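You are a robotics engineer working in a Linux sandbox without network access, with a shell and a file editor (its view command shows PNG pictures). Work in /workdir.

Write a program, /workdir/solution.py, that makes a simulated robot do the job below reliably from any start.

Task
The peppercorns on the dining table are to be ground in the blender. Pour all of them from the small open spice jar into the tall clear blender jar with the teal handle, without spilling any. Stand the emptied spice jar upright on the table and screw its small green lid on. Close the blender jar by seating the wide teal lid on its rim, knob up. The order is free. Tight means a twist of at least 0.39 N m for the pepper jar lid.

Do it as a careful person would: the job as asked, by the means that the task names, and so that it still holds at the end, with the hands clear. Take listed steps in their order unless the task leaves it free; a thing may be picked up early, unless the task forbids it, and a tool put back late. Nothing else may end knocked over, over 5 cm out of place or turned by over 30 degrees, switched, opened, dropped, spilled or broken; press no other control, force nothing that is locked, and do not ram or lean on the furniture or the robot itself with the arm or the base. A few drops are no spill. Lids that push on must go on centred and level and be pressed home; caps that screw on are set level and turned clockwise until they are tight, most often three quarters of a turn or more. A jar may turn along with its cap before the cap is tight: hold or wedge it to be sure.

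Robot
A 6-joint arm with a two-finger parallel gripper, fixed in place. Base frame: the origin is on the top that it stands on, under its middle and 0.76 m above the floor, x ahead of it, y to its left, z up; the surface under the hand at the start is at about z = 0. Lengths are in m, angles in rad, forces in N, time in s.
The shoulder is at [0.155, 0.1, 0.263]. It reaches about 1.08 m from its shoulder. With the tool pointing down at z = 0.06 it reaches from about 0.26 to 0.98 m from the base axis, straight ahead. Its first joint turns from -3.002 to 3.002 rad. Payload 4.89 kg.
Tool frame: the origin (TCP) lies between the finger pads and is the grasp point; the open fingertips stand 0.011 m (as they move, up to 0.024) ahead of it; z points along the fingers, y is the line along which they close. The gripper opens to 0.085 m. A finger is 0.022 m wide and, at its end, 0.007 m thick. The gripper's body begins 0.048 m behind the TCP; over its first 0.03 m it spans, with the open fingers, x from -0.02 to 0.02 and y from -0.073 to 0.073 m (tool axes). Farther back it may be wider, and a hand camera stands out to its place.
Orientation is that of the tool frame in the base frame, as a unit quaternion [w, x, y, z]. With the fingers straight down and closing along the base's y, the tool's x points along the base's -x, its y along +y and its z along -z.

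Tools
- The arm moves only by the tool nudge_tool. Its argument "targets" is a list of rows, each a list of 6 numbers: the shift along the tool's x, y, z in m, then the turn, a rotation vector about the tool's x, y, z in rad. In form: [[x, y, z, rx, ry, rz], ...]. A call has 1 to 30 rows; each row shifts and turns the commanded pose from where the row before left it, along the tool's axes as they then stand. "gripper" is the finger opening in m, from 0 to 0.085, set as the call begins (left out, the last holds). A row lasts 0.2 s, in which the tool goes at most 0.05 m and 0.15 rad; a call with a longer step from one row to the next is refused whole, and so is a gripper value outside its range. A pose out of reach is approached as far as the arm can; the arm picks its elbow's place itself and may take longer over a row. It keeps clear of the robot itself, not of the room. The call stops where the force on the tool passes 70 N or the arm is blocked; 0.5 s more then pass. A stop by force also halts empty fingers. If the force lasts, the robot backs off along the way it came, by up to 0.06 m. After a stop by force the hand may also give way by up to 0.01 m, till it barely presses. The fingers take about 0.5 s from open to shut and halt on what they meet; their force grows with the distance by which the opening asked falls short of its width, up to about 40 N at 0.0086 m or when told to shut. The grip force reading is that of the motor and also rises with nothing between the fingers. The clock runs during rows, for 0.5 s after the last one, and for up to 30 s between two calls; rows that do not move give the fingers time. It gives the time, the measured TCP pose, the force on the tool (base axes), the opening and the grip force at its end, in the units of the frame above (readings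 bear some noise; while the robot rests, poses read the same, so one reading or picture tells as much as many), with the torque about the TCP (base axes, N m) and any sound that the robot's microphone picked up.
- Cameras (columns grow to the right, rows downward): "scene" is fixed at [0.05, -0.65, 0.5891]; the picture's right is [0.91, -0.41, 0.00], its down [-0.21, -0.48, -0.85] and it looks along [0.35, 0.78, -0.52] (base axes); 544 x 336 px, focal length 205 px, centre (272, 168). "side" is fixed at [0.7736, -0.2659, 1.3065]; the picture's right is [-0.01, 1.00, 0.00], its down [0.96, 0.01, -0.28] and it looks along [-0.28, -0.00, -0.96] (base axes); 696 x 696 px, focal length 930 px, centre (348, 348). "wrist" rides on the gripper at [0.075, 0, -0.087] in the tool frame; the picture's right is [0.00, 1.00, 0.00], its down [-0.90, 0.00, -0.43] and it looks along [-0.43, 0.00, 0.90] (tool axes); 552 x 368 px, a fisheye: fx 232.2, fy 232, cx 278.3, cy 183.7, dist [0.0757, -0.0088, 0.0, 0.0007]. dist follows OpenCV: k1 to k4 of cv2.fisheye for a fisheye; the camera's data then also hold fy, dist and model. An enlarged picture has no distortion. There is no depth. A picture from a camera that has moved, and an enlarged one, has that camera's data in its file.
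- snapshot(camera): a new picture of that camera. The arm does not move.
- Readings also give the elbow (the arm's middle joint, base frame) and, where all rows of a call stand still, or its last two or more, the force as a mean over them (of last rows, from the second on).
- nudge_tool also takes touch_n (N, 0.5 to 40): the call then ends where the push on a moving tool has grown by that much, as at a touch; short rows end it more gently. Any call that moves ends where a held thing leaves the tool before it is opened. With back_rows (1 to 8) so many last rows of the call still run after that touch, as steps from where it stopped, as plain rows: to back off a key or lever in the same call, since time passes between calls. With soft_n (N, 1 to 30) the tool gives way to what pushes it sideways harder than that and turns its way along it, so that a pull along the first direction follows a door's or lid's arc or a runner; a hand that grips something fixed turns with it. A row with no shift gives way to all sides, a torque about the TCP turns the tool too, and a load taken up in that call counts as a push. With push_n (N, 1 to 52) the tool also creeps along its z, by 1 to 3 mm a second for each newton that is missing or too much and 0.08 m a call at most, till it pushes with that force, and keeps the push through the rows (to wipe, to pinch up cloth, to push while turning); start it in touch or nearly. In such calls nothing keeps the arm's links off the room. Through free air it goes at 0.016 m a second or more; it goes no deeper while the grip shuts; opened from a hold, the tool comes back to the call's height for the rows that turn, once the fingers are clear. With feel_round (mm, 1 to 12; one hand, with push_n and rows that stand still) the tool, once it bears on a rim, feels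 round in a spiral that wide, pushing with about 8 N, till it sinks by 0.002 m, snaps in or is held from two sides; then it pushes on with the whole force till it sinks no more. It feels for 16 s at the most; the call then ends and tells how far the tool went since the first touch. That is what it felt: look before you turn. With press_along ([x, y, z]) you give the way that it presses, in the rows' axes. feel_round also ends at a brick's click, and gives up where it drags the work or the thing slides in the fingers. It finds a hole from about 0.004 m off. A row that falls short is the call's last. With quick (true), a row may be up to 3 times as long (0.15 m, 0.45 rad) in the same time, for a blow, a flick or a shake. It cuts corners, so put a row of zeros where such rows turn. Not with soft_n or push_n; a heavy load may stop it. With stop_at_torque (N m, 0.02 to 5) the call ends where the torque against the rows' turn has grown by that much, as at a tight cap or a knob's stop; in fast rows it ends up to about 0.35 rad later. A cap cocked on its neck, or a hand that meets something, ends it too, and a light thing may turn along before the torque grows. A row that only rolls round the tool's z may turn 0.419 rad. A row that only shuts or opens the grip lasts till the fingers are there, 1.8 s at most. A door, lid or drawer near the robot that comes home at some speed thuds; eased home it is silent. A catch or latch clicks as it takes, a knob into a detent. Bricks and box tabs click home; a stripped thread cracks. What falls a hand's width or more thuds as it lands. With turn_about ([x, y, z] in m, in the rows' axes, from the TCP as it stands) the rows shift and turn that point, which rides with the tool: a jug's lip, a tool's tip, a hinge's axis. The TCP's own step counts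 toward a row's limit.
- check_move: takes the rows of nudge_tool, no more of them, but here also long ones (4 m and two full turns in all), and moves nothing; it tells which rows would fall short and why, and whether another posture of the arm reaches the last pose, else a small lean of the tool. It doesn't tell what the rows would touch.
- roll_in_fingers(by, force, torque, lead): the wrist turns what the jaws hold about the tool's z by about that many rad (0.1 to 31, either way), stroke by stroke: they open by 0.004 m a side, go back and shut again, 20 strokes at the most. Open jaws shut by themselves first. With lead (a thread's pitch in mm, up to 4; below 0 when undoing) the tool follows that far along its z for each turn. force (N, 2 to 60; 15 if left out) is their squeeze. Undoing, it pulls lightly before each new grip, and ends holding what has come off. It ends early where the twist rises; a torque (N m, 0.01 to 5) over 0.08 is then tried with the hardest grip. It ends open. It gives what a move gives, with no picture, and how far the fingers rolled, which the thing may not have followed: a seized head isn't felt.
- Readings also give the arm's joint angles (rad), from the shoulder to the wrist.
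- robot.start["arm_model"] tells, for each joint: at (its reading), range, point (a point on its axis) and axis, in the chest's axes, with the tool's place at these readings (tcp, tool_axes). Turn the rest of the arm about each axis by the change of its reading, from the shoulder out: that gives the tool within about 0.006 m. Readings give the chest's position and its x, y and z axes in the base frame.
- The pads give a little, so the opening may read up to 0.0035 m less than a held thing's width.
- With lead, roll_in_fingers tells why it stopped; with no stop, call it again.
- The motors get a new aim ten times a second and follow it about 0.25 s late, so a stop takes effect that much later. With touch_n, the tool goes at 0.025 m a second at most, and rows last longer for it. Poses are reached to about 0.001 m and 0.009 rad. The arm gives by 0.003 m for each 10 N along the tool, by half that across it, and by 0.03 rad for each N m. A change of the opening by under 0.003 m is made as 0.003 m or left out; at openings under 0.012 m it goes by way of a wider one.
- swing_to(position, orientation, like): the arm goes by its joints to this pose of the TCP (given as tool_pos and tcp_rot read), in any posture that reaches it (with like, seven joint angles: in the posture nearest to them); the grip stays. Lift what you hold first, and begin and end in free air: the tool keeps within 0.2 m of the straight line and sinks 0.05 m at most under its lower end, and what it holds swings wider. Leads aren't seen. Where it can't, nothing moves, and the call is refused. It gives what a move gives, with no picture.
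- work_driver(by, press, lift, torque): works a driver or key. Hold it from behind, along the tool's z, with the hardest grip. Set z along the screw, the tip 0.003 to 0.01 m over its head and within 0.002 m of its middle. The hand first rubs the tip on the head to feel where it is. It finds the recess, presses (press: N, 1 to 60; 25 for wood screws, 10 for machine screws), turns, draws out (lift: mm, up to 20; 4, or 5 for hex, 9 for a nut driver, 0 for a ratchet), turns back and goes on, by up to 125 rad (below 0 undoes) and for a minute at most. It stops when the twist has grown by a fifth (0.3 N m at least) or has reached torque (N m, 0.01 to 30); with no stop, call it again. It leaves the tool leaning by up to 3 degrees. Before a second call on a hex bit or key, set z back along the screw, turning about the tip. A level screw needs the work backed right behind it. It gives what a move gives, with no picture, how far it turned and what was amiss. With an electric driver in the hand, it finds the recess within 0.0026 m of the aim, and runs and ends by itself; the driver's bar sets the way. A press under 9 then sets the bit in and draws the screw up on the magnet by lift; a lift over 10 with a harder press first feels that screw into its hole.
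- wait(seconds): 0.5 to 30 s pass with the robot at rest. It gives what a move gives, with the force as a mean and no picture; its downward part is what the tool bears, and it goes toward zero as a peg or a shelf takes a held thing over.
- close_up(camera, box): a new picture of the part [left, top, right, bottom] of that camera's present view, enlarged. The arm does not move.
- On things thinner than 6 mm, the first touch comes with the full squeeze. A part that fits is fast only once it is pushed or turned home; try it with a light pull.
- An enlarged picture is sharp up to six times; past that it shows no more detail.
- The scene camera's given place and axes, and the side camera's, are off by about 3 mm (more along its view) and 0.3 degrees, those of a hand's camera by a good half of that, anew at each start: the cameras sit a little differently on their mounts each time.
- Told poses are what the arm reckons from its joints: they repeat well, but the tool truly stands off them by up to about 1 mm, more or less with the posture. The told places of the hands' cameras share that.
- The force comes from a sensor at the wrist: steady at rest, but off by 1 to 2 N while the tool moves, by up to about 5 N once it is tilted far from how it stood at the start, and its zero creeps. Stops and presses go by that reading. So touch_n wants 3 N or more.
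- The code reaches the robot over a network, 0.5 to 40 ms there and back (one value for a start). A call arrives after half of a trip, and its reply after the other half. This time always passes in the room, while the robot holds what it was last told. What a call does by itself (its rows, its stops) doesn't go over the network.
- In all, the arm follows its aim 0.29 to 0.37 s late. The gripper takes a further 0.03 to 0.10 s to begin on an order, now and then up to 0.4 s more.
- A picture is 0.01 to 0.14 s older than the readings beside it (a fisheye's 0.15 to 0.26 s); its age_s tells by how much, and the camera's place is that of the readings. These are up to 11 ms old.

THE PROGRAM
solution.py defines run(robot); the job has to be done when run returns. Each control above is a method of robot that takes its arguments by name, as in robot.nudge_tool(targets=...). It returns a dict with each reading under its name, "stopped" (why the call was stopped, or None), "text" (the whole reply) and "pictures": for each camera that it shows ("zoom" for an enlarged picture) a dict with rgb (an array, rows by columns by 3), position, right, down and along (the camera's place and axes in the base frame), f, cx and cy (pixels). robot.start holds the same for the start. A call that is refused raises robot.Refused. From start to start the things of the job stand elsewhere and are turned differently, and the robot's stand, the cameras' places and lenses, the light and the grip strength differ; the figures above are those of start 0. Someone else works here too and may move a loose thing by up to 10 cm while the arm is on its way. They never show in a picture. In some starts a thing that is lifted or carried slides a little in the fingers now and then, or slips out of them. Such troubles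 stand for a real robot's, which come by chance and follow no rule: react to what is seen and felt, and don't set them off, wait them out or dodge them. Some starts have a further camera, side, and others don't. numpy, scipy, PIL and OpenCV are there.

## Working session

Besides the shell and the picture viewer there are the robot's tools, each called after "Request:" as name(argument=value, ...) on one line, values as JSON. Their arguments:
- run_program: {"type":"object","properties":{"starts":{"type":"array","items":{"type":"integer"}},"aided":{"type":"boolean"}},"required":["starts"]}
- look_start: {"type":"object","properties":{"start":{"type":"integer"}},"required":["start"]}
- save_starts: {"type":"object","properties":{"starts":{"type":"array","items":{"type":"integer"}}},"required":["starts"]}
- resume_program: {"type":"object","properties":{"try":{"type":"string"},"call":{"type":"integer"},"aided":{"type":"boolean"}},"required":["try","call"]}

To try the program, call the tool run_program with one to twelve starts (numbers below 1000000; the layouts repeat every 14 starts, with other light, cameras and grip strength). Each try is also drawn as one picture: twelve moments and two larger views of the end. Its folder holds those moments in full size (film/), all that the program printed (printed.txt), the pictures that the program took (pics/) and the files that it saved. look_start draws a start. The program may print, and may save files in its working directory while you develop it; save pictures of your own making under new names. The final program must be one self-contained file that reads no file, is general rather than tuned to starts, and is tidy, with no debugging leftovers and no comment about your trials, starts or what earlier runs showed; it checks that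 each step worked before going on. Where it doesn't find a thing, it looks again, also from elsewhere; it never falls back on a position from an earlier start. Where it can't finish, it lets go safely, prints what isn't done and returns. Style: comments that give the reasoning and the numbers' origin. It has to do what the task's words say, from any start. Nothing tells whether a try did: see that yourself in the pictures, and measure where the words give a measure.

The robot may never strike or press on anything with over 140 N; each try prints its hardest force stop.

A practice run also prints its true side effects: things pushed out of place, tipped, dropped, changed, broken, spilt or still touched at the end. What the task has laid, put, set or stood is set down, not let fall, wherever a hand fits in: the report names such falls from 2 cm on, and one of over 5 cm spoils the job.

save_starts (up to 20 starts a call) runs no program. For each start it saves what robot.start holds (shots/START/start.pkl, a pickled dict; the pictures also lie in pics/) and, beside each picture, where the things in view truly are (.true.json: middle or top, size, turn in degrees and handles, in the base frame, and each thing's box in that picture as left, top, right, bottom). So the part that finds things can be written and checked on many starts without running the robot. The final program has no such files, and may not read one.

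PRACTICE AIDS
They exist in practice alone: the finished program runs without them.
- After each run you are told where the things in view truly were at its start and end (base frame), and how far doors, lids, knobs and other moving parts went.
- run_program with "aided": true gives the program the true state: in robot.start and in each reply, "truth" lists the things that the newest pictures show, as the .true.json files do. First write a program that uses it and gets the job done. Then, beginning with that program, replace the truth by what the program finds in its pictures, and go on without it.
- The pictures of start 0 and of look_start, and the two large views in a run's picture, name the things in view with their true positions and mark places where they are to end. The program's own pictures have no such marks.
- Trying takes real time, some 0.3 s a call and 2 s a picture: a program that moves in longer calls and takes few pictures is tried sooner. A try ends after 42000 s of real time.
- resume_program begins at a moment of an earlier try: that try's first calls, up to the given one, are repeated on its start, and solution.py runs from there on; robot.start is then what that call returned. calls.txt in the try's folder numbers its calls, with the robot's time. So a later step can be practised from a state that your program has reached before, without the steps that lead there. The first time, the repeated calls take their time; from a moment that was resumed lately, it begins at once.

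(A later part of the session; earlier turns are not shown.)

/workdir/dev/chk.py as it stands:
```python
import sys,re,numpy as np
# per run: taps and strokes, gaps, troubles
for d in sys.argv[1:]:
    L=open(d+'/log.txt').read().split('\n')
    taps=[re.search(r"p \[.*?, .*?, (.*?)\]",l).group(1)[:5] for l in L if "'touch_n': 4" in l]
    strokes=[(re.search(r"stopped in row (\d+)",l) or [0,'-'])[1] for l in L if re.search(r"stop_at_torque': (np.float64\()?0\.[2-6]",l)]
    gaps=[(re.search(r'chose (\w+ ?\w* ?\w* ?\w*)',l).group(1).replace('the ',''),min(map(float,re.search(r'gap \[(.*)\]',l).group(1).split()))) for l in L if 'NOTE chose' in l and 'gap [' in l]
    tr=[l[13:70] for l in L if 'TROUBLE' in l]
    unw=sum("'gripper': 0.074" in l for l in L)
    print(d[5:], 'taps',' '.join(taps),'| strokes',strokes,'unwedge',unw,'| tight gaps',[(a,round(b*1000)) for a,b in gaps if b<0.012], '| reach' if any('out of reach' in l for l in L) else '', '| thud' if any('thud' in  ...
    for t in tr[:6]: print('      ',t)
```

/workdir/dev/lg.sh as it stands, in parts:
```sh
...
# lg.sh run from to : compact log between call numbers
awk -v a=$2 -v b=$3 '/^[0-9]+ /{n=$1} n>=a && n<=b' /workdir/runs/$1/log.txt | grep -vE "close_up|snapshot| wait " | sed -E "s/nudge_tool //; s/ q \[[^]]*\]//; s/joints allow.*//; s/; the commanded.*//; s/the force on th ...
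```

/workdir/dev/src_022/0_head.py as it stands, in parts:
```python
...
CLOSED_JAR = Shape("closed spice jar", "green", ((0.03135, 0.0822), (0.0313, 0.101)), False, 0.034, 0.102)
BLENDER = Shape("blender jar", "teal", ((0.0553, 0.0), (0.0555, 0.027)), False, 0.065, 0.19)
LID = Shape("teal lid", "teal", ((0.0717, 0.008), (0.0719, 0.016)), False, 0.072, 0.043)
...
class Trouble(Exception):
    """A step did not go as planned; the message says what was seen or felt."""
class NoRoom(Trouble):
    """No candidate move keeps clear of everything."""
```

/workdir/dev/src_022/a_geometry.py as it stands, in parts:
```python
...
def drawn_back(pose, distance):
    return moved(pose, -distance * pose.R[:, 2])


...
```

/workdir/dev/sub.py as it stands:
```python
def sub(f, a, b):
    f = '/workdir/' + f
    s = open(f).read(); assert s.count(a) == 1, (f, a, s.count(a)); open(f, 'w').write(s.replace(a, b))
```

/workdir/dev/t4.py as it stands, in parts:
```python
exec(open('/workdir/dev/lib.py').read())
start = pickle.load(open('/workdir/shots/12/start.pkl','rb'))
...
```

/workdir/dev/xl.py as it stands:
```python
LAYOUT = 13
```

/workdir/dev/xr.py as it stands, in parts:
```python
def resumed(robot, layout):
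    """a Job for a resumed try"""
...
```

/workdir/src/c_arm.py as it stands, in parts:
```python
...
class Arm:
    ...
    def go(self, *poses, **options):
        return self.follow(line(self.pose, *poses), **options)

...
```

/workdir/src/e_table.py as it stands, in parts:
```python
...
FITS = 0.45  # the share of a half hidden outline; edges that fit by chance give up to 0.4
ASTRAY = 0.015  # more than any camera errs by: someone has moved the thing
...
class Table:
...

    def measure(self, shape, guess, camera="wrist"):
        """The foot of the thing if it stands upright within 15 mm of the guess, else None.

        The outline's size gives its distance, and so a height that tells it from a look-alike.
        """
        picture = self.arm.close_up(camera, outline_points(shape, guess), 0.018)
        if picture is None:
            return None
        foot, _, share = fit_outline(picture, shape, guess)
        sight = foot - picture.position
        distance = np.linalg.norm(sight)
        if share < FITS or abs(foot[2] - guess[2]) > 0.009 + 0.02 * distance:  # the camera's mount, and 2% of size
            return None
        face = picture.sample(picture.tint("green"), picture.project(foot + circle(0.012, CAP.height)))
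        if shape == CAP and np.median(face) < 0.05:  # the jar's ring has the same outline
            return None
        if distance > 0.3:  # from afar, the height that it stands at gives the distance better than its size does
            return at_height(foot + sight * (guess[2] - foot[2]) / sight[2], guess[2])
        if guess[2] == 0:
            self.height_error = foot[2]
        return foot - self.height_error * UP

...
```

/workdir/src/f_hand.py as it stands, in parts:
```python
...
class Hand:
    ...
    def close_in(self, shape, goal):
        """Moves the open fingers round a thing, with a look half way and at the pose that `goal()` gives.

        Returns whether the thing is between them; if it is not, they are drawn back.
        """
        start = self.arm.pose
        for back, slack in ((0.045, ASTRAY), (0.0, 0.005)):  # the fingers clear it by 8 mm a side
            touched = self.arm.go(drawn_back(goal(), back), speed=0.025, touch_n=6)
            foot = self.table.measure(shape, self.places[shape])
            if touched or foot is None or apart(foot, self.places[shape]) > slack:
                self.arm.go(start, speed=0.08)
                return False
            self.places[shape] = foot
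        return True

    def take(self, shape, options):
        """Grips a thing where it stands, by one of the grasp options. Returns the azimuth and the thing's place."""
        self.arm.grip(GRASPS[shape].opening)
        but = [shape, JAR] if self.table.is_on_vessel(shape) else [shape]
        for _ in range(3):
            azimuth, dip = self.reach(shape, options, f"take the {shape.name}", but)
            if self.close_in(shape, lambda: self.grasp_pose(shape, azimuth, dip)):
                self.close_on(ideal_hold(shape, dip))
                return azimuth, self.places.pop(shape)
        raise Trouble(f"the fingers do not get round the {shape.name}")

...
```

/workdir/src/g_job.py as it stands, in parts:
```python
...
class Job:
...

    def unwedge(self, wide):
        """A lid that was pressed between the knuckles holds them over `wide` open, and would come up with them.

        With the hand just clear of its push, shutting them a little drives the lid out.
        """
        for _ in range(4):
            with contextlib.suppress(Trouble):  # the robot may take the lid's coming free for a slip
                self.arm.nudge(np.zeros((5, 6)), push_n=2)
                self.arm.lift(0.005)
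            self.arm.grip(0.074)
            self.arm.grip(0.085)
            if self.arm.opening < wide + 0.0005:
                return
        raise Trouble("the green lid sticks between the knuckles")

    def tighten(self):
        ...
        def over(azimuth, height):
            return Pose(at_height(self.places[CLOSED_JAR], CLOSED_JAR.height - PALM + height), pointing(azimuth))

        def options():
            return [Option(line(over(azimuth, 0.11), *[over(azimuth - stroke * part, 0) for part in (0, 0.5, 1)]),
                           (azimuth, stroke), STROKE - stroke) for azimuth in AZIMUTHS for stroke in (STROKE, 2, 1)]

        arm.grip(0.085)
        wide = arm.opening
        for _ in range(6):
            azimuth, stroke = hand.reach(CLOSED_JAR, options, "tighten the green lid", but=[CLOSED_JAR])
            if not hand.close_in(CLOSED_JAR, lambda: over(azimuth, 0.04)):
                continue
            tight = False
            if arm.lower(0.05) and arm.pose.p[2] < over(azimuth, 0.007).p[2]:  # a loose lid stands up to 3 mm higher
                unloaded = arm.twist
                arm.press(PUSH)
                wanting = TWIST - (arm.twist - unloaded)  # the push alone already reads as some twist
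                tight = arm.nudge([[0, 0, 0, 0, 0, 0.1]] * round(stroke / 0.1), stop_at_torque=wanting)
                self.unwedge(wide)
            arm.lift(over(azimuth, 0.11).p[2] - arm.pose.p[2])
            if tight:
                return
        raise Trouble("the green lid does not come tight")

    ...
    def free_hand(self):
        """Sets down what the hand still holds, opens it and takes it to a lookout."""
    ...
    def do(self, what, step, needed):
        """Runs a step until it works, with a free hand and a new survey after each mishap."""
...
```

```bash
cd /workdir && python dev/chk.py runs/027* | cut -c1-260; grep -n "look at the blender" runs/027_start53/log.txt | head -2; awk '/chose look at the blender/{c++} c==1' runs/027_start53/log.txt | sed 's/ joints allow.*//' | cut -c1-230 | head -70
```

```text
027_start50 taps 0.057 0.118 0.111 0.056 0.224 | strokes ['18'] unwedge 1 | tight gaps [('pour ', 8)]   end calls 148 real 358
       the arm stopped: stopped in row 1: the held thing left th
027_start51 taps 0.057 0.118 0.109 0.055 0.223 | strokes ['18'] unwedge 1 | tight gaps [('pour ', 8)]   end calls 178 real 376
       the arm stopped: stopped in row 1: the held thing left th
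027_start52 taps 0.056 0.109 0.056 0.223 | strokes ['24'] unwedge 1 | tight gaps [('pour ', 8)]   end calls 168 real 391
027_start53 taps 0.057 0.117 0.11 0.055 | strokes ['24'] unwedge 1 | tight gaps [('pour ', 8)]   end calls 486 real 877
       the arm stopped: stopped in row 1: the held thing left th
       the fingers do not get round the teal lid
       the fingers do not get round the teal lid
       the fingers do not get round the teal lid
       the fingers do not get round the teal lid
       the fingers do not get round the teal lid
027_start54 taps 0.057 0.110 0.057 0.040 0.226 | strokes ['22'] unwedge 1 | tight gaps [('pour ', 8), ('draw teal lid', 12)]   end calls 227 real 479
       the arm stopped: stopped in row 1: the held thing left th
       there is no room to take the teal lid
027_start55 taps 0.057 0.109 0.058 0.226 | strokes ['26'] unwedge 1 | tight gaps [('pour ', 8)]   end calls 141 real 351
027_start56 taps 0.058 0.109 0.056 0.224 | strokes ['19'] unwedge 1 | tight gaps [('pour ', 9), ('take teal lid', 8)]   end calls 137 real 357
       the arm stopped: stopped in row 1: the held thing left th
027_start57 taps 0.057 0.109 0.055 0.224 | strokes ['18'] unwedge 1 | tight gaps [('pour ', 8)]   end calls 148 real 346
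       the arm stopped: stopped in row 1: the held thing left th
027_start58 taps 0.058 0.109 0.056 0.224 | strokes ['22'] unwedge 1 | tight gaps [('pour ', 8)]   end calls 143 real 347
027_start59 taps 0.058 0.117 0.109 0.055 0.054 0.224 | strokes ['17', '3'] unwedge 5 | tight gaps [('pour ', 9)]   end calls 187 real 425
       the green lid sticks between the knuckles
027_start60 taps 0.057 0.11 0.056 0.226 | strokes ['21'] unwedge 1 | tight gaps [('pour ', 8)]   end calls 141 real 340
       the arm stopped: stopped in row 1: the held thing left th
027_start61 taps 0.057 0.117 0.109 0.055 0.223 | strokes ['21'] unwedge 1 | tight gaps [('pour ', 8)]  | thud end calls 177 real 384
       the arm stopped: stopped in row 7: the held thing left th
167:NOTE chose look at the blender jar None gap 
244:NOTE chose look at the blender jar None gap 
NOTE chose look at the blender jar None gap 
116 t=145.9 wait {'seconds': 0.5} p [0.4076, -0.0586, 0.2643] F [0.0, -0.3, 0.0] T [0.04, 0.0, -0.01] w 0.0853 q [-0.56 -0.31  0.    2.31  2.    1.57  2.06] 
117 close_up {'camera': 'wrist', 'box': [222, 22, 332, 133]}
   FIT blender jar guess [ 0.4732 -0.0213  0.    ] -> [ 0.4673 -0.0226  0.0018] tilt 0.0 share 0.61
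118 close_up {'camera': 'wrist', 'box': [226, 32, 325, 131]}
119 t=147.6 nudge_tool {'gripper': 0.06, 'n': 3} p [0.4076, -0.0586, 0.2643] F [-0.3, -0.4, -0.1] T [0.05, -0.03, -0.02] w 0.0605 q [-0.56 -0.31  0.    2.31  2.    1.57  2.06] 
120 t=150.3 nudge_tool {'n': 10} p [0.2182, -0.2792, 0.122] F [-0.1, 0.4, 0.2] T [-0.06, 0.02, 0.01] w 0.0605 q [-1.49 -0.07  0.    2.61  2.53  1.57  2.44] 
NOTE chose take the teal lid (np.float64(5.497787143782138), np.float64(1.5707963267948966)) gap [0.0684 0.0449 0.03  ]
121 t=151.4 wait {'seconds': 0.5} p [0.2185, -0.279, 0.1219] F [0.0, 0.4, 0.3] T [-0.05, 0.03, 0.01] w 0.0605 q [-1.48 -0.07  0.    2.61  2.53  1.57  2.44] 
122 close_up {'camera': 'wrist', 'box': [178, 56, 378, 257]}
   FIT teal lid guess [ 0.2181 -0.2793  0.    ] -> [ 0.2158 -0.2791  0.0006] tilt 0.0 share 1.00
123 t=153.7 nudge_tool {'touch_n': 6, 'n': 8} p [0.2155, -0.2796, 0.0871] F [-0.2, 0.4, 0.3] T [-0.05, 0.0, -0.01] w 0.0605 q [-1.49  0.07  0.    2.65  2.71  1.57  2.44] 
124 t=154.8 wait {'seconds': 0.5} p [0.2155, -0.2795, 0.0871] F [-0.1, 0.4, 0.5] T [-0.05, 0.0, 0.0] w 0.0605 q [-1.49  0.07  0.    2.65  2.71  1.57  2.44] 
125 close_up {'camera': 'wrist', 'box': [160, 52, 394, 285]}
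   FIT teal lid guess [ 0.2158 -0.2791  0.    ] -> [ 0.2158 -0.2788  0.0006] tilt 0.0 share 0.89
126 t=157.5 nudge_tool {'touch_n': 6, 'n': 10} p [0.2158, -0.2792, 0.0423] F [-0.2, 0.4, 0.7] T [-0.05, -0.02, 0.0] w 0.0605 q [-1.49  0.29  0.    2.68  2.97  1.57  2.43] 
127 t=158.6 wait {'seconds': 0.5} p [0.2158, -0.2791, 0.0422] F [-0.4, 0.5, 0.6] T [-0.06, -0.03, 0.0] w 0.0605 q [-1.49  0.29  0.    2.68  2.97  1.57  2.43] 
128 close_up {'camera': 'wrist', 'box': [128, 41, 425, 339]}
   FIT teal lid guess [ 0.2158 -0.2788  0.    ] -> [ 0.2101 -0.2727  0.0014] tilt 0.0 share 0.08
129 t=160.3 nudge_tool {'n': 5} p [0.2184, -0.2782, 0.1214] F [-0.2, 0.1, -0.3] T [-0.01, -0.01, -0.01] w 0.0605 q [-1.48 -0.07  0.    2.61  2.53  1.57  2.44] 
130 t=161.3 nudge_tool {'n': 1} p [0.2167, -0.2792, 0.1211] F [-0.1, 0.4, 0.0] T [-0.05, 0.0, 0.0] w 0.0605 q [-1.5  -0.07  0.    2.62  2.54  1.57  2.43] 
NOTE chose take the teal lid (np.float64(5.497787143782138), np.float64(1.5707963267948966)) gap [0.0676 0.0436 0.0278]
131 t=162.3 wait {'seconds': 0.5} p [0.2166, -0.2792, 0.121] F [-0.1, 0.5, 0.0] T [-0.06, 0.0, 0.0] w 0.0605 q [-1.5  -0.07  0.    2.62  2.54  1.57  2.43] 
132 close_up {'camera': 'wrist', 'box': [178, 58, 379, 259]}
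   FIT teal lid guess [ 0.2158 -0.2788  0.    ] -> [ 0.2222 -0.2724  0.    ] tilt 0.0 share 0.02
133 close_up {'camera': 'scene', 'box': [219, 240, 278, 300]}
   FIT teal lid guess [ 0.2158 -0.2788  0.    ] -> [ 0.2117 -0.2691  0.0068] tilt 0.0 share 0.04
134 close_up {'camera': 'side', 'box': [332, 274, 421, 363]}
   FIT teal lid guess [ 0.2158 -0.2788  0.    ] -> [ 0.2115 -0.2722 -0.0007] tilt 0.0 share 0.04
135 snapshot {'camera': 'wrist'}
136 snapshot {'camera': 'scene'}
137 snapshot {'camera': 'side'}
138 close_up {'camera': 'wrist', 'box': [160, 151, 326, 317]}
   FIT teal lid guess [ 0.182 -0.188  0.   ] -> [ 0.179  -0.1889  0.001 ] tilt 0.0 share 0.88
139 t=169.7 nudge_tool {'n': 30} p [0.2295, -0.2029, 0.1096] F [0.2, -0.1, 0.4] T [0.04, 0.02, 0.05] w 0.0605 q [-1.02  0.15  0.    2.42  2.1   1.98 -0.65] 
NOTE chose take the teal lid (np.float64(2.8797932657906435), np.float64(0.9599310885968813)) gap [0.0873 0.0255 0.0746]
140 t=170.8 wait {'seconds': 0.5} p [0.2295, -0.2028, 0.1094] F [0.5, 0.2, 0.4] T [0.02, 0.07, 0.08] w 0.0605 q [-1.02  0.15  0.    2.42  2.1   1.98 -0.65] 
141 close_up {'camera': 'wrist', 'box': [182, 85, 376, 279]}
   FIT teal lid guess [ 0.179  -0.1889  0.    ] -> [ 0.1799 -0.191  -0.0005] tilt 0.0 share 0.68
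142 t=172.9 nudge_tool {'touch_n': 6, 'n': 7} p [0.2117, -0.1995, 0.0812] F [0.4, 0.3, 0.3] T [0.01, 0.06, 0.09] w 0.0605 q [-1.06  0.21  0.    2.49  2.25  1.99 -0.7 ] 
143 t=174.0 wait {'seconds': 0.5} p [0.2117, -0.1995, 0.0813] F [0.5, 0.3, 0.4] T [0.01, 0.07, 0.1] w 0.0605 q [-1.06  0.21  0.    2.49  2.25  1.99 -0.7 ] 
144 close_up {'camera': 'wrist', 'box': [166, 86, 391, 310]}
   FIT teal lid guess [ 0.1799 -0.191   0.    ] -> [ 0.1798 -0.1909 -0.0002] tilt 0.0 share 0.66
145 t=176.8 nudge_tool {'touch_n': 6, 'n': 10} p [0.1865, -0.1931, 0.0439] F [0.5, 0.2, 0.3] T [0.02, 0.06, 0.07] w 0.0605 q [-1.12  0.33  0.    2.58  2.48  2.02 -0.76] 
146 t=177.8 wait {'seconds': 0.5} p [0.1865, -0.193, 0.0439] F [0.6, 0.1, 0.6] T [0.01, 0.06, 0.07] w 0.0605 q [-1.12  0.33  0.    2.58  2.48  2.02 -0.76] 
147 close_up {'camera': 'wrist', 'box': [138, 89, 419, 368]}
   FIT teal lid guess [ 0.1798 -0.1909  0.    ] -> [ 0.1793 -0.1908  0.    ] tilt 0.0 share 0.41
148 t=179.6 nudge_tool {'n': 5} p [0.2295, -0.203, 0.1095] F [-0.3, 0.5, -0.6] T [-0.01, 0.04, 0.07] w 0.0605 q [-1.02  0.15  0.    2.42  2.1   1.98 -0.65] 
149 t=180.5 nudge_tool {'n': 1} p [0.2305, -0.2046, 0.1094] F [0.1, 0.5, -0.3] T [-0.01, 0.09, 0.09] w 0.0605 q [-1.02  0.15  0.    2.42  2.1   1.98 -0.66] 
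NOTE chose take the teal lid (np.float64(2.8797932657906435), np.float64(0.9599310885968813)) gap [0.0878 0.027  0.0773]
150 t=181.6 wait {'seconds': 0.5} p [0.2305, -0.2046, 0.1094] F [0.0, 0.4, -0.5] T [0.01, 0.09, 0.07] w 0.0605 q [-1.02  0.15  0.    2.42  2.1   1.98 -0.66] 
151 close_up {'camera': 'wrist', 'box': [182, 84, 376, 278]}
   FIT teal lid guess [ 0.1798 -0.1909  0.    ] -> [ 0.1797 -0.1907 -0.0003] tilt 0.0 share 0.70
152 t=183.7 nudge_tool {'touch_n': 6, 'n': 7} p [0.2113, -0.199, 0.0805] F [0.3, 0.2, 0.3] T [0.03, 0.05, 0.08] w 0.0605 q [-1.06  0.22  0.    2.49  2.25  2.   -0.69] 
153 t=184.8 wait {'seconds': 0.5} p [0.2114, -0.199, 0.0806] F [0.3, 0.3, 0.4] T [0.01, 0.04, 0.08] w 0.0605 q [-1.06  0.22  0.    2.49  2.25  2.   -0.69] 
154 close_up {'camera': 'wrist', 'box': [165, 86, 391, 311]}
   FIT teal lid guess [ 0.1797 -0.1907  0.    ] -> [ 0.1798 -0.1906 -0.0002] tilt 0.0 share 0.66
155 t=187.3 nudge_tool {'touch_n': 6, 'n': 9} p [0.1862, -0.1922, 0.044] F [0.5, 0.3, 0.5] T [-0.01, 0.05, 0.07] w 0.0605 q [-1.12  0.33  0.    2.58  2.47  2.02 -0.76] 
156 t=188.4 wait {'seconds': 0.5} p [0.1861, -0.1921, 0.0439] F [0.4, 0.4, 0.4] T [-0.01, 0.05, 0.08] w 0.0605 q [-1.12  0.33  0.    2.58  2.47  2.02 -0.76] 
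157 close_up {'camera': 'wrist', 'box': [136, 90, 418, 368]}
   FIT teal lid guess [ 0.1798 -0.1906  0.    ] -> [ 0.1797 -0.1908 -0.    ] tilt 0.0 share 0.39
158 t=190.3 nudge_tool {'n': 6} p [0.231, -0.2049, 0.1103] F [0.1, 0.6, -0.6] T [-0.02, 0.08, 0.08] w 0.0605 q [-1.02  0.15  0.    2.42  2.1   1.98 -0.66] 
NOTE TROUBLE the fingers do not get round the teal lid
159 t=191.8 nudge_tool {'gripper': 0.085, 'n': 3} p [0.231, -0.2049, 0.1102] F [0.2, 0.4, -0.5] T [-0.01, 0.08, 0.07] w 0.0853 q [-1.02  0.15  0.    2.42  2.1   1.98 -0.66] 
160 t=192.9 nudge_tool {'n': 2} p [0.2308, -0.2048, 0.1398] F [0.1, 0.5, -0.5] T [0.01, 0.08, 0.07] w 0.0853 q [-1.02  0.06  0.    2.4   1.99  1.98 -0.66] 
161 t=195.4 nudge_tool {'n': 9} p [0.3813, -0.2218, 0.48] F [-0.6, 0.3, -0.1] T [-0.06, -0.07, 0.01] w 0.0853 q [-0.95 -0.29  0.    1.73  1.44  1.58 -0.11] 
162 t=196.5 wait {'seconds': 0.5} p [0.3812, -0.222, 0.4797] F [-0.6, 0.3, -0.2] T [-0.05, -0.07, -0.01] w 0.0853 q [-0.95 -0.29  0.    1.73  1.44  1.57 -0.11] 
163 snapshot {'camera': 'wrist'}
164 snapshot {'camera': 'scene'}
165 snapshot {'camera': 'side'}
```

View /workdir/runs/027_start53/film.png

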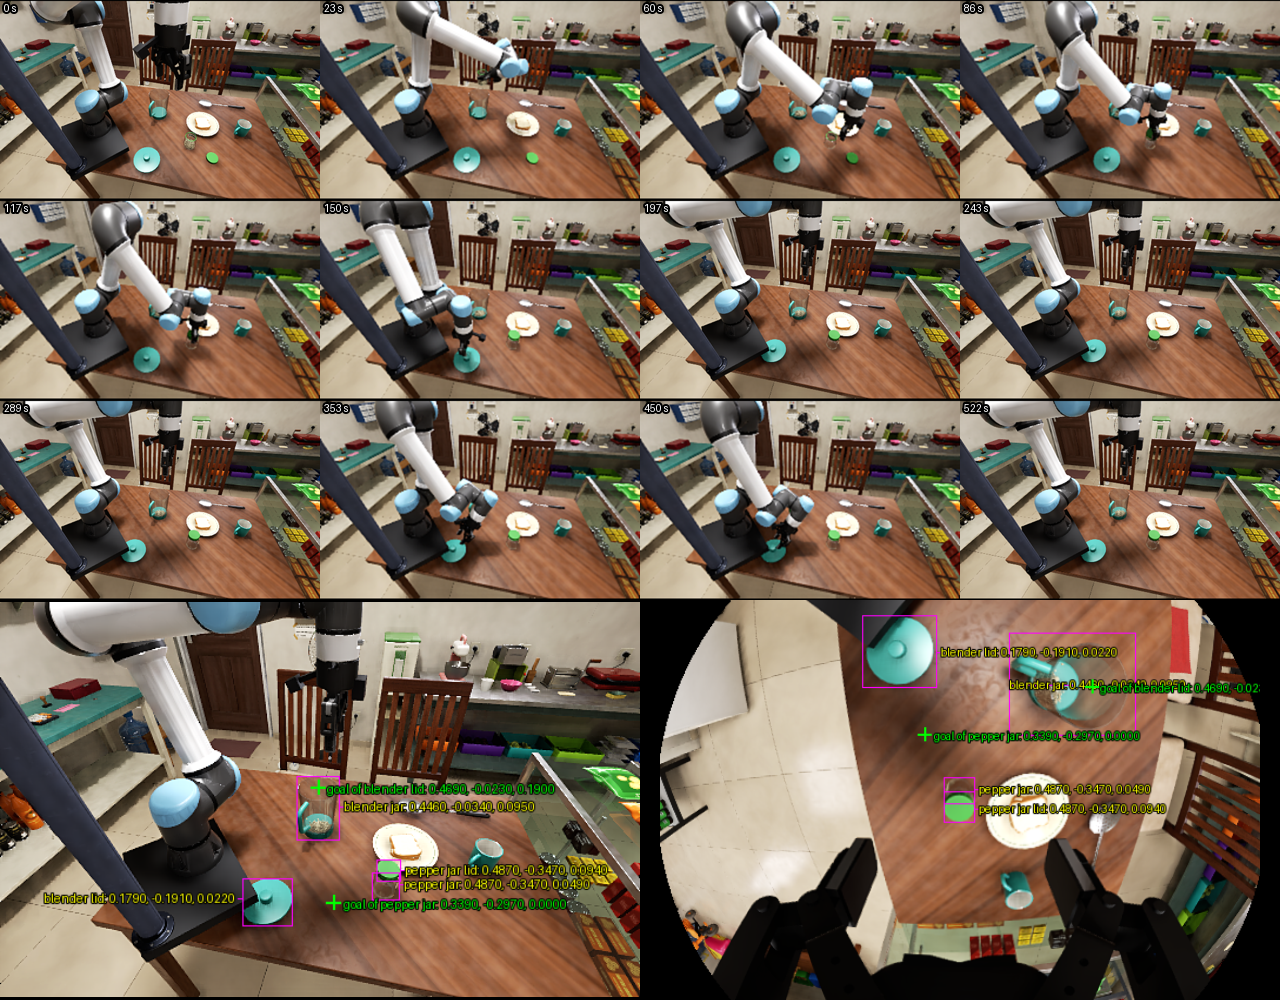

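```bash
cd /workdir && awk '/chose tighten/{c++} c>=1' runs/027_start59/log.txt | sed 's/ joints allow.*//; s/q \[.*\]//' | cut -c1-200 | sed -n 9,75p | grep -v "close_up\|snapshot\|FIT"
```

```text
97 t=113.7 nudge_tool {'touch_n': 6, 'n': 10} p [0.4173, -0.432, 0.0948] F [-0.4, -0.5, 0.5] T [0.08, -0.04, 0.0] w 0.0847  
98 t=114.7 wait {'seconds': 0.5} p [0.4172, -0.4319, 0.0949] F [0.0, 0.0, 0.1] T [0.01, 0.02, 0.01] w 0.0847  
100 t=119.9 nudge_tool {'touch_n': 4, 'n': 26} p [0.4171, -0.4324, 0.0557] F [0.1, 0.2, 0.9] T [-0.03, 0.05, 0.0] w 0.0853  stopped in row 23: the force on the tool changed by as much as was asked; th
101 t=122.2 nudge_tool {'push_n': 52, 'n': 8} p [0.4183, -0.4336, 0.0537] F [-6.3, 9.7, 52.4] T [-0.28, -0.16, 0.01] w 0.0881  
102 t=123.2 nudge_tool {'n': 2} p [0.4184, -0.4339, 0.0537] F [-6.5, 10.4, 54.9] T [-0.29, -0.16, 0.01] w 0.0881  
103 t=124.2 nudge_tool {'n': 2} p [0.4186, -0.4342, 0.0535] F [-7.3, 11.5, 60.1] T [-0.28, -0.17, 0.01] w 0.0881  
104 t=128.2 nudge_tool {'stop_at_torque': 0.45, 'n': 30} p [0.4195, -0.4364, 0.0541] F [0.5, 1.1, 8.0] T [0.1, 0.18, -0.04] w 0.0864  stopped in row 17: the torque grew by the amount asked; the comman
105 t=129.8 nudge_tool {'push_n': 2, 'n': 5} p [0.4193, -0.4359, 0.0545] F [0.4, -0.1, 0.9] T [0.02, 0.08, -0.02] w 0.0857  
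106 t=130.7 nudge_tool {'n': 1} p [0.4192, -0.4355, 0.0595] F [0.0, -0.2, 0.0] T [0.02, 0.01, -0.01] w 0.0847  
107 t=132.3 nudge_tool {'gripper': 0.074, 'n': 3} p [0.4192, -0.4355, 0.0599] F [-0.5, -0.1, 1.7] T [0.07, -0.04, -0.01] w 0.0768  
108 t=133.7 nudge_tool {'gripper': 0.085, 'n': 3} p [0.4192, -0.4355, 0.0599] F [0.0, -0.3, 0.1] T [0.04, 0.0, -0.02] w 0.0853  
109 t=135.3 nudge_tool {'push_n': 2, 'n': 5} p [0.4194, -0.4356, 0.0558] F [-0.5, 0.3, 0.2] T [-0.05, -0.06, 0.0] w 0.0853  
110 t=136.1 nudge_tool {'n': 1} p [0.4193, -0.4355, 0.0612] F [-0.1, -0.2, -0.7] T [0.03, 0.0, -0.02] w 0.0853  
111 t=137.5 nudge_tool {'gripper': 0.074, 'n': 3} p [0.4193, -0.4356, 0.0613] F [0.0, -0.3, -0.2] T [0.01, -0.01, -0.01] w 0.0745  
112 t=138.9 nudge_tool {'gripper': 0.085, 'n': 3} p [0.4193, -0.4356, 0.0612] F [-0.2, -0.1, -0.6] T [0.0, -0.02, -0.02] w 0.0853  
113 t=140.5 nudge_tool {'push_n': 2, 'n': 5} p [0.4194, -0.4354, 0.0572] F [-0.3, -0.2, 0.3] T [0.04, -0.02, 0.0] w 0.0853  
114 t=141.3 nudge_tool {'n': 1} p [0.4193, -0.4353, 0.0626] F [-0.1, 0.1, -0.3] T [-0.02, -0.01, -0.03] w 0.0853  
115 t=142.7 nudge_tool {'gripper': 0.074, 'n': 3} p [0.4193, -0.4353, 0.0625] F [0.2, -0.1, -0.1] T [0.0, 0.04, -0.03] w 0.0745  
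116 t=144.1 nudge_tool {'gripper': 0.085, 'n': 3} p [0.4193, -0.4353, 0.0625] F [0.4, -0.1, -0.3] T [0.01, 0.06, -0.03] w 0.0853  
117 t=145.7 nudge_tool {'push_n': 2, 'n': 5} p [0.4192, -0.4355, 0.0581] F [0.0, -0.2, 0.2] T [0.01, 0.02, 0.0] w 0.0853  
118 t=146.5 nudge_tool {'n': 1} p [0.4194, -0.4355, 0.0635] F [-0.3, 0.1, -0.8] T [-0.03, -0.03, -0.01] w 0.0853  
119 t=147.9 nudge_tool {'gripper': 0.074, 'n': 3} p [0.4194, -0.4355, 0.0634] F [0.0, 0.1, -0.2] T [-0.04, 0.01, -0.01] w 0.0745  
120 t=149.3 nudge_tool {'gripper': 0.085, 'n': 3} p [0.4194, -0.4355, 0.0634] F [-0.1, -0.3, -0.5] T [0.02, -0.01, -0.01] w 0.0853  
NOTE TROUBLE the green lid sticks between the knuckles
121 t=150.5 nudge_tool {'gripper': 0.085, 'n': 3} p [0.4194, -0.4355, 0.0634] F [-0.2, -0.1, -0.2] T [0.0, -0.02, -0.01] w 0.0853  
122 t=151.6 nudge_tool {'n': 2} p [0.4192, -0.4352, 0.0936] F [0.0, -0.2, -0.9] T [0.02, 0.01, -0.02] w 0.0853  
123 t=154.8 nudge_tool {'n': 13} p [0.3787, -0.2199, 0.4802] F [-0.3, -0.2, -0.2] T [0.02, -0.04, -0.01] w 0.0853  
124 t=155.8 wait {'seconds': 0.5} p [0.3788, -0.2199, 0.4802] F [0.1, -0.4, -0.3] T [0.06, 0.02, -0.01] w 0.0853  
131 t=157.2 nudge_tool {'gripper': 0.085, 'n': 3} p [0.3788, -0.2199, 0.4802] F [-0.1, -0.4, -0.3] T [0.05, -0.01, -0.01] w 0.0853  
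132 t=160.0 nudge_tool {'n': 9} p [0.4195, -0.4353, 0.1646] F [0.0, 0.0, -0.2] T [-0.03, 0.03, -0.01] w 0.0853  
NOTE chose tighten the green lid (np.float64(2.0943951023931953), 3.0) gap [0.1192 0.057  0.0349]
133 t=161.0 wait {'seconds': 0.5} p [0.4196, -0.4352, 0.1646] F [-0.2, 0.4, -0.4] T [-0.07, -0.01, -0.01] w 0.0853  
136 t=162.7 nudge_tool {'touch_n': 6, 'n': 5} p [0.4184, -0.4343, 0.1403] F [0.3, 0.0, 0.6] T [0.01, 0.06, -0.01] w 0.0853  
137 t=163.7 wait {'seconds': 0.5} p [0.4184, -0.4342, 0.1405] F [0.1, -0.4, 0.5] T [0.04, 0.03, -0.01] w 0.0853  
139 t=166.4 nudge_tool {'touch_n': 6, 'n': 10} p [0.4187, -0.4348, 0.0953] F [-0.2, 0.1, 0.1] T [-0.02, -0.03, 0.0] w 0.0853  
140 t=167.4 wait {'seconds': 0.5} p [0.4187, -0.4349, 0.0954] F [-0.3, 0.3, 0.2] T [-0.04, -0.04, 0.0] w 0.0853  
142 t=172.7 nudge_tool {'touch_n': 4, 'n': 26} p [0.419, -0.4356, 0.0547] F [-0.1, -0.2, 0.9] T [0.01, 0.0, 0.0] w 0.0857  stopped in row 23: the force on the tool changed by as much as was asked; the
143 t=174.8 nudge_tool {'push_n': 52, 'n': 8} p [0.4201, -0.4374, 0.053] F [-5.9, 9.7, 51.1] T [-0.22, -0.16, 0.01] w 0.0881  
144 t=175.9 nudge_tool {'n': 2} p [0.4203, -0.4378, 0.053] F [-6.1, 10.5, 52.7] T [-0.22, -0.13, 0.01] w 0.0881  
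145 t=176.9 nudge_tool {'n': 2} p [0.4203, -0.438, 0.0526] F [-4.3, 9.4, 57.9] T [-0.16, -0.08, 0.01] w 0.0884  
146 t=177.9 nudge_tool {'n': 2} p [0.4205, -0.4383, 0.0526] F [-4.8, 10.3, 62.8] T [-0.12, -0.06, 0.01] w 0.0884  
147 t=179.0 nudge_tool {'stop_at_torque': 0.45, 'n': 30} p [0.4221, -0.4403, 0.0541] F [0.0, 0.7, 7.0] T [-0.06, 0.02, -0.03] w 0.0864  stopped in row 3: the torque grew by the amount asked; the comma
148 t=180.6 nudge_tool {'push_n': 2, 'n': 5} p [0.4222, -0.4395, 0.0546] F [-0.4, -0.7, 1.9] T [0.03, 0.01, -0.01] w 0.086  
149 t=181.4 nudge_tool {'n': 1} p [0.4223, -0.439, 0.0586] F [-0.2, -0.3, -0.2] T [0.05, 0.0, 0.0] w 0.0853  
150 t=183.0 nudge_tool {'gripper': 0.074, 'n': 3} p [0.422, -0.4395, 0.0593] F [0.0, 0.2, 0.4] T [-0.02, -0.03, -0.02] w 0.0785  
151 t=184.4 nudge_tool {'gripper': 0.085, 'n': 3} p [0.422, -0.4395, 0.0592] F [-0.2, -0.4, 0.0] T [0.04, -0.01, -0.02] w 0.0853  
```

```bash
cd /workdir && for r in runs/027* runs/022*; do echo -n "${r:5} "; grep -A1 "'gripper': 0.074" $r/log.txt | grep -o " w [0-9.]*" | tr -d '\nw'; echo -n "  | wide"; grep -B3 "chose tighten" $r/log.txt | grep "'gripper': 0.085" | grep -o " w [0-9.]*" | tr -d '\nw'; echo -n " | pressed"; grep "stop_at_torque': 0.[2-6]" $r/log.txt | grep -o " T \[.*\] w [0-9.]*" | tr -d '\n'; echo; done
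```

```text
027_start50   0.0792  0.0851  | wide  0.0851 | pressed T [0.04, 0.05, -0.04] w 0.0871
027_start51   0.078  0.0853  | wide  0.0853 | pressed T [0.15, 0.02, -0.07] w 0.0867
027_start52   0.0788  0.0851  | wide  0.0851 | pressed T [0.07, 0.12, -0.05] w 0.0869
027_start53   0.0788  0.0853  | wide  0.0853 | pressed T [-0.06, 0.0, -0.04] w 0.0867
027_start54   0.0787  0.0851  | wide  0.0851 | pressed T [-0.01, -0.05, -0.02] w 0.0871
027_start55   0.0764  0.0851  | wide  0.0851 | pressed T [0.01, 0.03, 0.03] w 0.086
027_start56   0.0792  0.0853  | wide  0.0853 | pressed T [0.21, -0.03, 0.0] w 0.0867
027_start57   0.0779  0.0851  | wide  0.0851 | pressed T [0.05, 0.08, -0.05] w 0.0866
027_start58   0.076  0.0853  | wide  0.0853 | pressed T [-0.09, 0.02, -0.01] w 0.0864
027_start59   0.0768  0.0853  0.0745  0.0853  0.0745  0.0853  0.0745  0.0853  0.0785  0.0853  | wide  0.0847  0.0853 | pressed T [0.1, 0.18, -0.04] w 0.0864 T [-0.06, 0.02, -0.03] w 0.0864
027_start60   0.0796  0.0853  | wide  0.0853 | pressed T [0.08, 0.1, -0.04] w 0.0868
027_start61   0.0783  0.0853  | wide  0.0853 | pressed T [0.13, 0.1, 0.01] w 0.0864
022_start28   0.0807  0.085  | wide  0.085 | pressed T [0.11, 0.01, -0.07] w 0.0874
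022_start38   0.0751  0.0853  | wide  0.0853 | pressed T [0.2, 0.09, 0.02] w 0.0864
022_start40   0.0788  0.0853  | wide  0.0853 | pressed T [0.05, 0.01, -0.04] w 0.0868
022_start41   0.0795  0.0851  | wide  0.0851 | pressed T [0.16, -0.02, -0.04] w 0.0868
022_start42   0.08  0.0852  | wide  0.0852 | pressed T [-0.09, 0.05, -0.06] w 0.0868
022_start43   0.0764  0.0852  | wide  0.0852 | pressed T [-0.17, 0.0, -0.01] w 0.0868
022_start44   0.0795  0.0851  | wide  0.0851 | pressed T [0.09, 0.13, -0.03] w 0.0868
022_start45   0.0792  0.0852  | wide  0.0852 | pressed T [0.03, -0.03, -0.06] w 0.0876
022_start46   0.078  0.085  | wide  0.085 | pressed T [0.05, -0.05, -0.04] w 0.087
022_start47   0.0789  0.0852  | wide  0.0852 | pressed T [0.22, -0.01, -0.01] w 0.0867
022_start48   0.0796  0.0853  | wide  0.0853 | pressed T [0.08, 0.03, -0.02] w 0.0867
022_start49   0.0796  0.0851  | wide  0.0848 | pressed T [0.03, -0.02, -0.04] w 0.0871
```

```bash
cd /workdir && for r in runs/018* runs/022* runs/027*; do grep "'gripper': 0.085" $r/log.txt | grep -o " w [0-9.]*" | sort | uniq -c | tr -s ' \n' ' '; echo; done | sort | uniq | head -40; echo; grep -h -A3 "stop_at_torque': 0.[2-6]" runs/018_start28/log.txt | grep -o "nudge_tool {[^}]*}\| w [0-9.]*" | paste - - | head -8
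```

```text
 1 w 0.0847 4 w 0.0851 
 1 w 0.0847 4 w 0.0853 
 1 w 0.0847 5 w 0.0851 
 1 w 0.0848 5 w 0.0853 
 1 w 0.0848 7 w 0.0853 
 14 w 0.0853 
 19 w 0.085 
 2 w 0.0847 10 w 0.0853 
 2 w 0.0848 3 w 0.0851 
 2 w 0.0848 5 w 0.0851 
 3 w 0.0847 2 w 0.0851 
 5 w 0.0851 
 5 w 0.0853 
 6 w 0.085 
 6 w 0.0851 
 6 w 0.0852 
 6 w 0.0853 
 7 w 0.0851 
 7 w 0.0853 
 8 w 0.0851 

nudge_tool {'stop_at_torque': 0.46, 'n': 30}	 w 0.0874
nudge_tool {'n': 4}	 w 0.0862
nudge_tool {'n': 4}	 w 0.085
 w 0.085	
```

```bash
cd /workdir && cat > /tmp/e.py <<'EOF'
import sys; sys.path.insert(0,'/workdir/dev')
from sub import sub
sub('src/g_job.py','''    def unwedge(self, wide):
        """A lid that was pressed between the knuckles holds them over `wide` open, and would come up with them.
''','''    def unwedge(self):
        """A lid that was pressed between the knuckles spreads them by 1 mm or more, and would come up with them.
''')
sub('src/g_job.py','''            if self.arm.opening < wide + 0.0005:
''','''            if self.arm.opening < 0.0857:  # free fingers read within 0.3 mm of what was asked
''')
sub('src/g_job.py','''        wide = arm.opening
''','')
sub('src/g_job.py','self.unwedge(wide)','self.unwedge()')
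sub('src/e_table.py','''    def measure(self, shape, guess, camera="wrist"):''','''    def measure(self, shape, guess, camera="wrist", least_share=FITS):''')
sub('src/e_table.py','''        if share < FITS or abs(foot[2] - guess[2]) > 0.009 + 0.02 * distance:  # the camera's mount, and 2% of size
''','''        if share < least_share or abs(foot[2] - guess[2]) > 0.009 + 0.02 * distance:  # the mount's error; 2% of size
''')
sub('src/f_hand.py','''        Returns whether the thing is between them; if it is not, they are drawn back.
        """
        start = self.arm.pose
        for back, slack in ((0.045, ASTRAY), (0.0, 0.005)):  # the fingers clear it by 8 mm a side
            touched = self.arm.go(drawn_back(goal(), back), speed=0.025, touch_n=6)
            foot = self.table.measure(shape, self.places[shape])
''','''        Returns whether the thing is between them; if it is not, they are drawn back. At the end they hide
        much of its outline, but a part that fits just where it was a moment ago is proof enough.
        """
        start = self.arm.pose
        for back, slack, share in ((0.045, ASTRAY, FITS), (0.0, 0.005, FITS / 2)):  # they clear it by 8 mm a side
            touched = self.arm.go(drawn_back(goal(), back), speed=0.025, touch_n=6)
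            foot = self.table.measure(shape, self.places[shape], least_share=share)
''')
sub('src/f_hand.py','''        raise Trouble(f"the fingers do not get round the {shape.name}")''','''        raise NoRoom(f"the fingers do not get round the {shape.name}")''')
sub('src/0_head.py','''    """No candidate move keeps clear of everything."""''','''    """No candidate move keeps clear of everything, or the fingers do not get to where it leads."""''')
EOF
python /tmp/e.py; grep -n "lookouts\|t=195.4\|t=196.5" runs/027_start53/log.txt | head -3; sed -n 160,163p runs/027_start53/calls.txt
cat > dev/x9.py <<'EOF'
def run(robot):
    job = resumed(robot, LAYOUT); job.poured = True
    job.things = [LID, CLOSED_JAR, BLENDER]; job.home = np.array([0.47, -0.34, 0])
    job.do("closing the blender jar", job.close_blender, [LID, BLENDER])
    job.free_hand()
EOF
echo "LAYOUT = 11" > dev/xl.py; ./mk.sh "dev/xr.py dev/xh.py dev/x9.py dev/xl.py"
```

```text
232:161 t=195.4 nudge_tool {'n': 9} p [0.3813, -0.2218, 0.48] F [-0.6, 0.3, -0.1] T [-0.06, -0.07, 0.01] w 0.0853 q [-0.95 -0.29  0.    1.73  1.44  1.58 -0.11]  joints allow a turn about the tool's z of=[3.142, -2.793]
233:162 t=196.5 wait {'seconds': 0.5} p [0.3812, -0.222, 0.4797] F [-0.6, 0.3, -0.2] T [-0.05, -0.07, -0.01] w 0.0853 q [-0.95 -0.29  0.    1.73  1.44  1.57 -0.11] 
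160 192.9 s nudge_tool
161 195.4 s nudge_tool
162 196.5 s wait
163 196.5 s snapshot
1352 solution.py
```

Request:
resume_program(try="027_start53", call=162)

```text
start 53: the program ran to its end; ended at 241 s after 44 calls; force stops 0; side effects: none; picture: runs/028_start53/film.png
truly, at the start (base frame, m): pepper jar middle [0.472, -0.339, 0.049], turned 104.0 degrees; blender jar middle [0.446, -0.034, 0.095], turned -156.0 degrees; dining table top [0.339, -0.297, 0.0], turned 135.0 degrees; blender lid middle [0.216, -0.281, 0.022], turned -9.0 degrees; blender jar rim top [0.469, -0.023, 0.19], turned -156.0 degrees
truly, at the end (base frame, m): pepper jar middle [0.487, -0.347, 0.049], turned 60.0 degrees; blender jar middle [0.446, -0.034, 0.095], turned -156.0 degrees; dining table top [0.339, -0.297, 0.0], turned 135.0 degrees; blender lid middle [0.469, -0.025, 0.204], turned 38.0 degrees; blender jar rim top [0.469, -0.023, 0.19], turned -156.0 degrees; pepper jar lid middle [0.487, -0.347, 0.094], turned -166.0 degrees
```

```bash
cd /workdir && cat > dev/moves.py <<'EOF'
import sys,re,numpy as np
for d in sys.argv[1:]:
    last={};out=[];t=0;step=''
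    try: L=open(d+'/log.txt').read().split('\n')
    except: continue
    for l in L:
        m=re.match(r'\d+ t=([\d.]+)',l)
        if m: t=float(m[1])
        if 'NOTE chose' in l: step=' '.join(l.split()[2:6])
        if 'TROUBLE' in l and 'row 1:' not in l: out.append('!')
        m=re.match(r"\s+FIT (.*) guess \[(.*?)\] -> \[(.*?)\] tilt (\S+) share (\S+)",l)
        if m and float(m[5])>.5:
            g=np.array(m[2].split(),float);f=np.array(m[3].split(),float);n=m[1].replace('closed ','')
            if g[2]==0 and abs(f[2])<.012:
                if n in last and np.hypot(*(f-last[n])[:2])>.035: out.append('%s %s->%s @%d after %s;'%(n,last[n][:2].round(2),f[:2].round(2),t,step))
                last[n]=f
    if out: print(d[5:],*out[:6])
EOF
python dev/moves.py runs/014* runs/018* runs/022* runs/027* | cut -c1-250; for f in t1 t2 t3 t4; do echo "-- $f"; head -12 dev/$f.py | cut -c1-160; done
```

```text
014_start14 ! !
014_start17 ! ! ! ! ! !
014_start18 ! ! ! ! ! !
014_start26 teal lid [ 0.18 -0.26]->[ 0.1  -0.22] @130 after take the teal lid; ! ! ! ! !
018_start28 ! ! ! ! ! !
018_start29 !
018_start30 ! green lid [ 0.52 -0.47]->[ 0.53 -0.43] @84 after take the green lid; !
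018_start31 ! teal lid [ 0.2  -0.31]->[ 0.27 -0.35] @142 after take the teal lid;
018_start32 !
018_start33 !
018_start34 !
018_start35 spice jar [ 0.46 -0.4 ]->[ 0.4  -0.47] @77 after put on the green;
018_start36 teal lid [ 0.22 -0.32]->[ 0.21 -0.23] @135 after take the teal lid;
018_start37 ! ! teal lid [ 0.23 -0.3 ]->[ 0.29 -0.3 ] @177 after take the teal lid; !
018_start38 ! teal lid [ 0.14 -0.3 ]->[ 0.19 -0.3 ] @158 after take the teal lid; ! teal lid [ 0.18 -0.3 ]->[0.56 0.09] @189 after take the teal lid;
018_start39 spice jar [ 0.47 -0.34]->[ 0.47 -0.39] @80 after put on the green;
022_start46 spice jar [ 0.43 -0.37]->[ 0.45 -0.33] @80 after put on the green;
022_start49 ! spice jar [ 0.46 -0.4 ]->[ 0.41 -0.46] @93 after take the green lid;
027_start53 teal lid [ 0.22 -0.28]->[ 0.18 -0.19] @162 after take the teal lid; ! ! ! ! !
027_start54 teal lid [ 0.18 -0.26]->[ 0.09 -0.27] @156 after take the teal lid; ! teal lid [ 0.09 -0.27]->[ 0.14 -0.31] @178 after draw the teal lid;
027_start59 !
027_start61 ! spice jar [ 0.45 -0.38]->[ 0.46 -0.28] @27 after take the spice jar; spice jar [ 0.46 -0.28]->[ 0.45 -0.38] @82 after look at the spice;
-- t1
from lib import *
ims=[]
for s in (0,3,8,12):
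    st=pickle.load(open(f'/workdir/shots/{s}/start.pkl','rb'))
    row=[]
    for cam in ('wrist','scene'):
        pic=Picture(st['pictures'][cam])
        a=pic.rgb.astype(np.uint8)[:336,:544]
        t=np.dstack([np.clip(128+500*pic.tint('green'),0,255)]*3).astype(np.uint8)[:336,:544]
        row+= [a[:,:,::-1],t]
    ims.append(np.hstack(row)); print(s,list(st['pictures']),st['tool_pos'])
cv2.imwrite('/workdir/tmp/m.jpg',cv2.resize(np.vstack(ims),None,fx=0.85,fy=0.85,interpolation=cv2.INTER_AREA))
-- t2
from lib import *
import json,time
names={'spice jar':'pepper jar','green lid':'pepper jar lid','blender jar':'blender jar rim','teal lid':'blender lid'}
for d in sorted(glob.glob('/workdir/runs/007_*')):
    s=d.split('start')[1]; tr=truth(d)
    st=pickle.load(open(f'/workdir/shots/{s}/start.pkl','rb'))
    for lab,pics in (('start',[Picture(st['pictures'][c]) for c in ('wrist','scene')]),('surv ',[load(d+'/survey.pkl')])):
        o=f'{s:>2} {lab}'; t0=time.time()
        for sh in (JAR,CAP,BLENDER,LID):
            t=tr[names[sh.name]]; t=t.get('top',t.get('centre'))
            pl,sc=likely_places(pics,sh)
            o+=' | '+' '.join(('*%.2f(%d)'%(c,apart(p,t)*1000) if apart(p,t)<0.02 else '%.2f'%c) for p,c in zip(pl,sc)).ljust(22)
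-- t3
from lib import *
dirs=sorted(glob.glob('/workdir/runs/007_*'))
def test(shape,name,files,free,off=(0.004,-0.004,0)):
    for f in files:
        out=[]
        for d in dirs:
            t=np.array(truth(d)[name]['top' if 'rim' in name else 'centre'])*[1,1,0]
            pic=load(f'{d}/{f}.pkl')
            fit=fit_outline(pic,shape,t+off,shifts=np.eye(3)[:free])
            out.append(np.r_[(fit.point-t)*1000,fit.share])
        out=np.array(out); print(name,f,'mean',out.mean(0).round(2),'sd',out.std(0).round(2),'min share',out[:,3].min().round(2))
test(CAP,'pepper jar lid',['cap_0','cap_1','cap_2','survey'],2)
-- t4
exec(open('/workdir/dev/lib.py').read())
start = pickle.load(open('/workdir/shots/12/start.pkl','rb'))
kin = Kinematics(start)
lid = np.array([0.0965,-0.2158,0])
cols = np.array([POST,(0.24,-0.083,0.065,0.19),(0.24+0.085*0.6,-0.083-0.085*0.8,0.014,0.18),(0.24+0.108*0.6,-0.083-0.108*0.8,0.014,0.18),(0.374,-0.348,0.034,0.1
balls = hand_balls(0.06, None)
for dip in (90,72,55,42,30,20,12):
    out=[]
    for az in AZIMUTHS:
        g = holding(ideal_hold(LID,np.radians(dip)), lid, az)
        gp = smallest_gaps(kin, line(drawn_back(g,HOVER), g), balls, cols)
        if gp.min()>-0.03: out.append((int(round(np.degrees(az))), np.round(gp*1000).astype(int).tolist()))
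```

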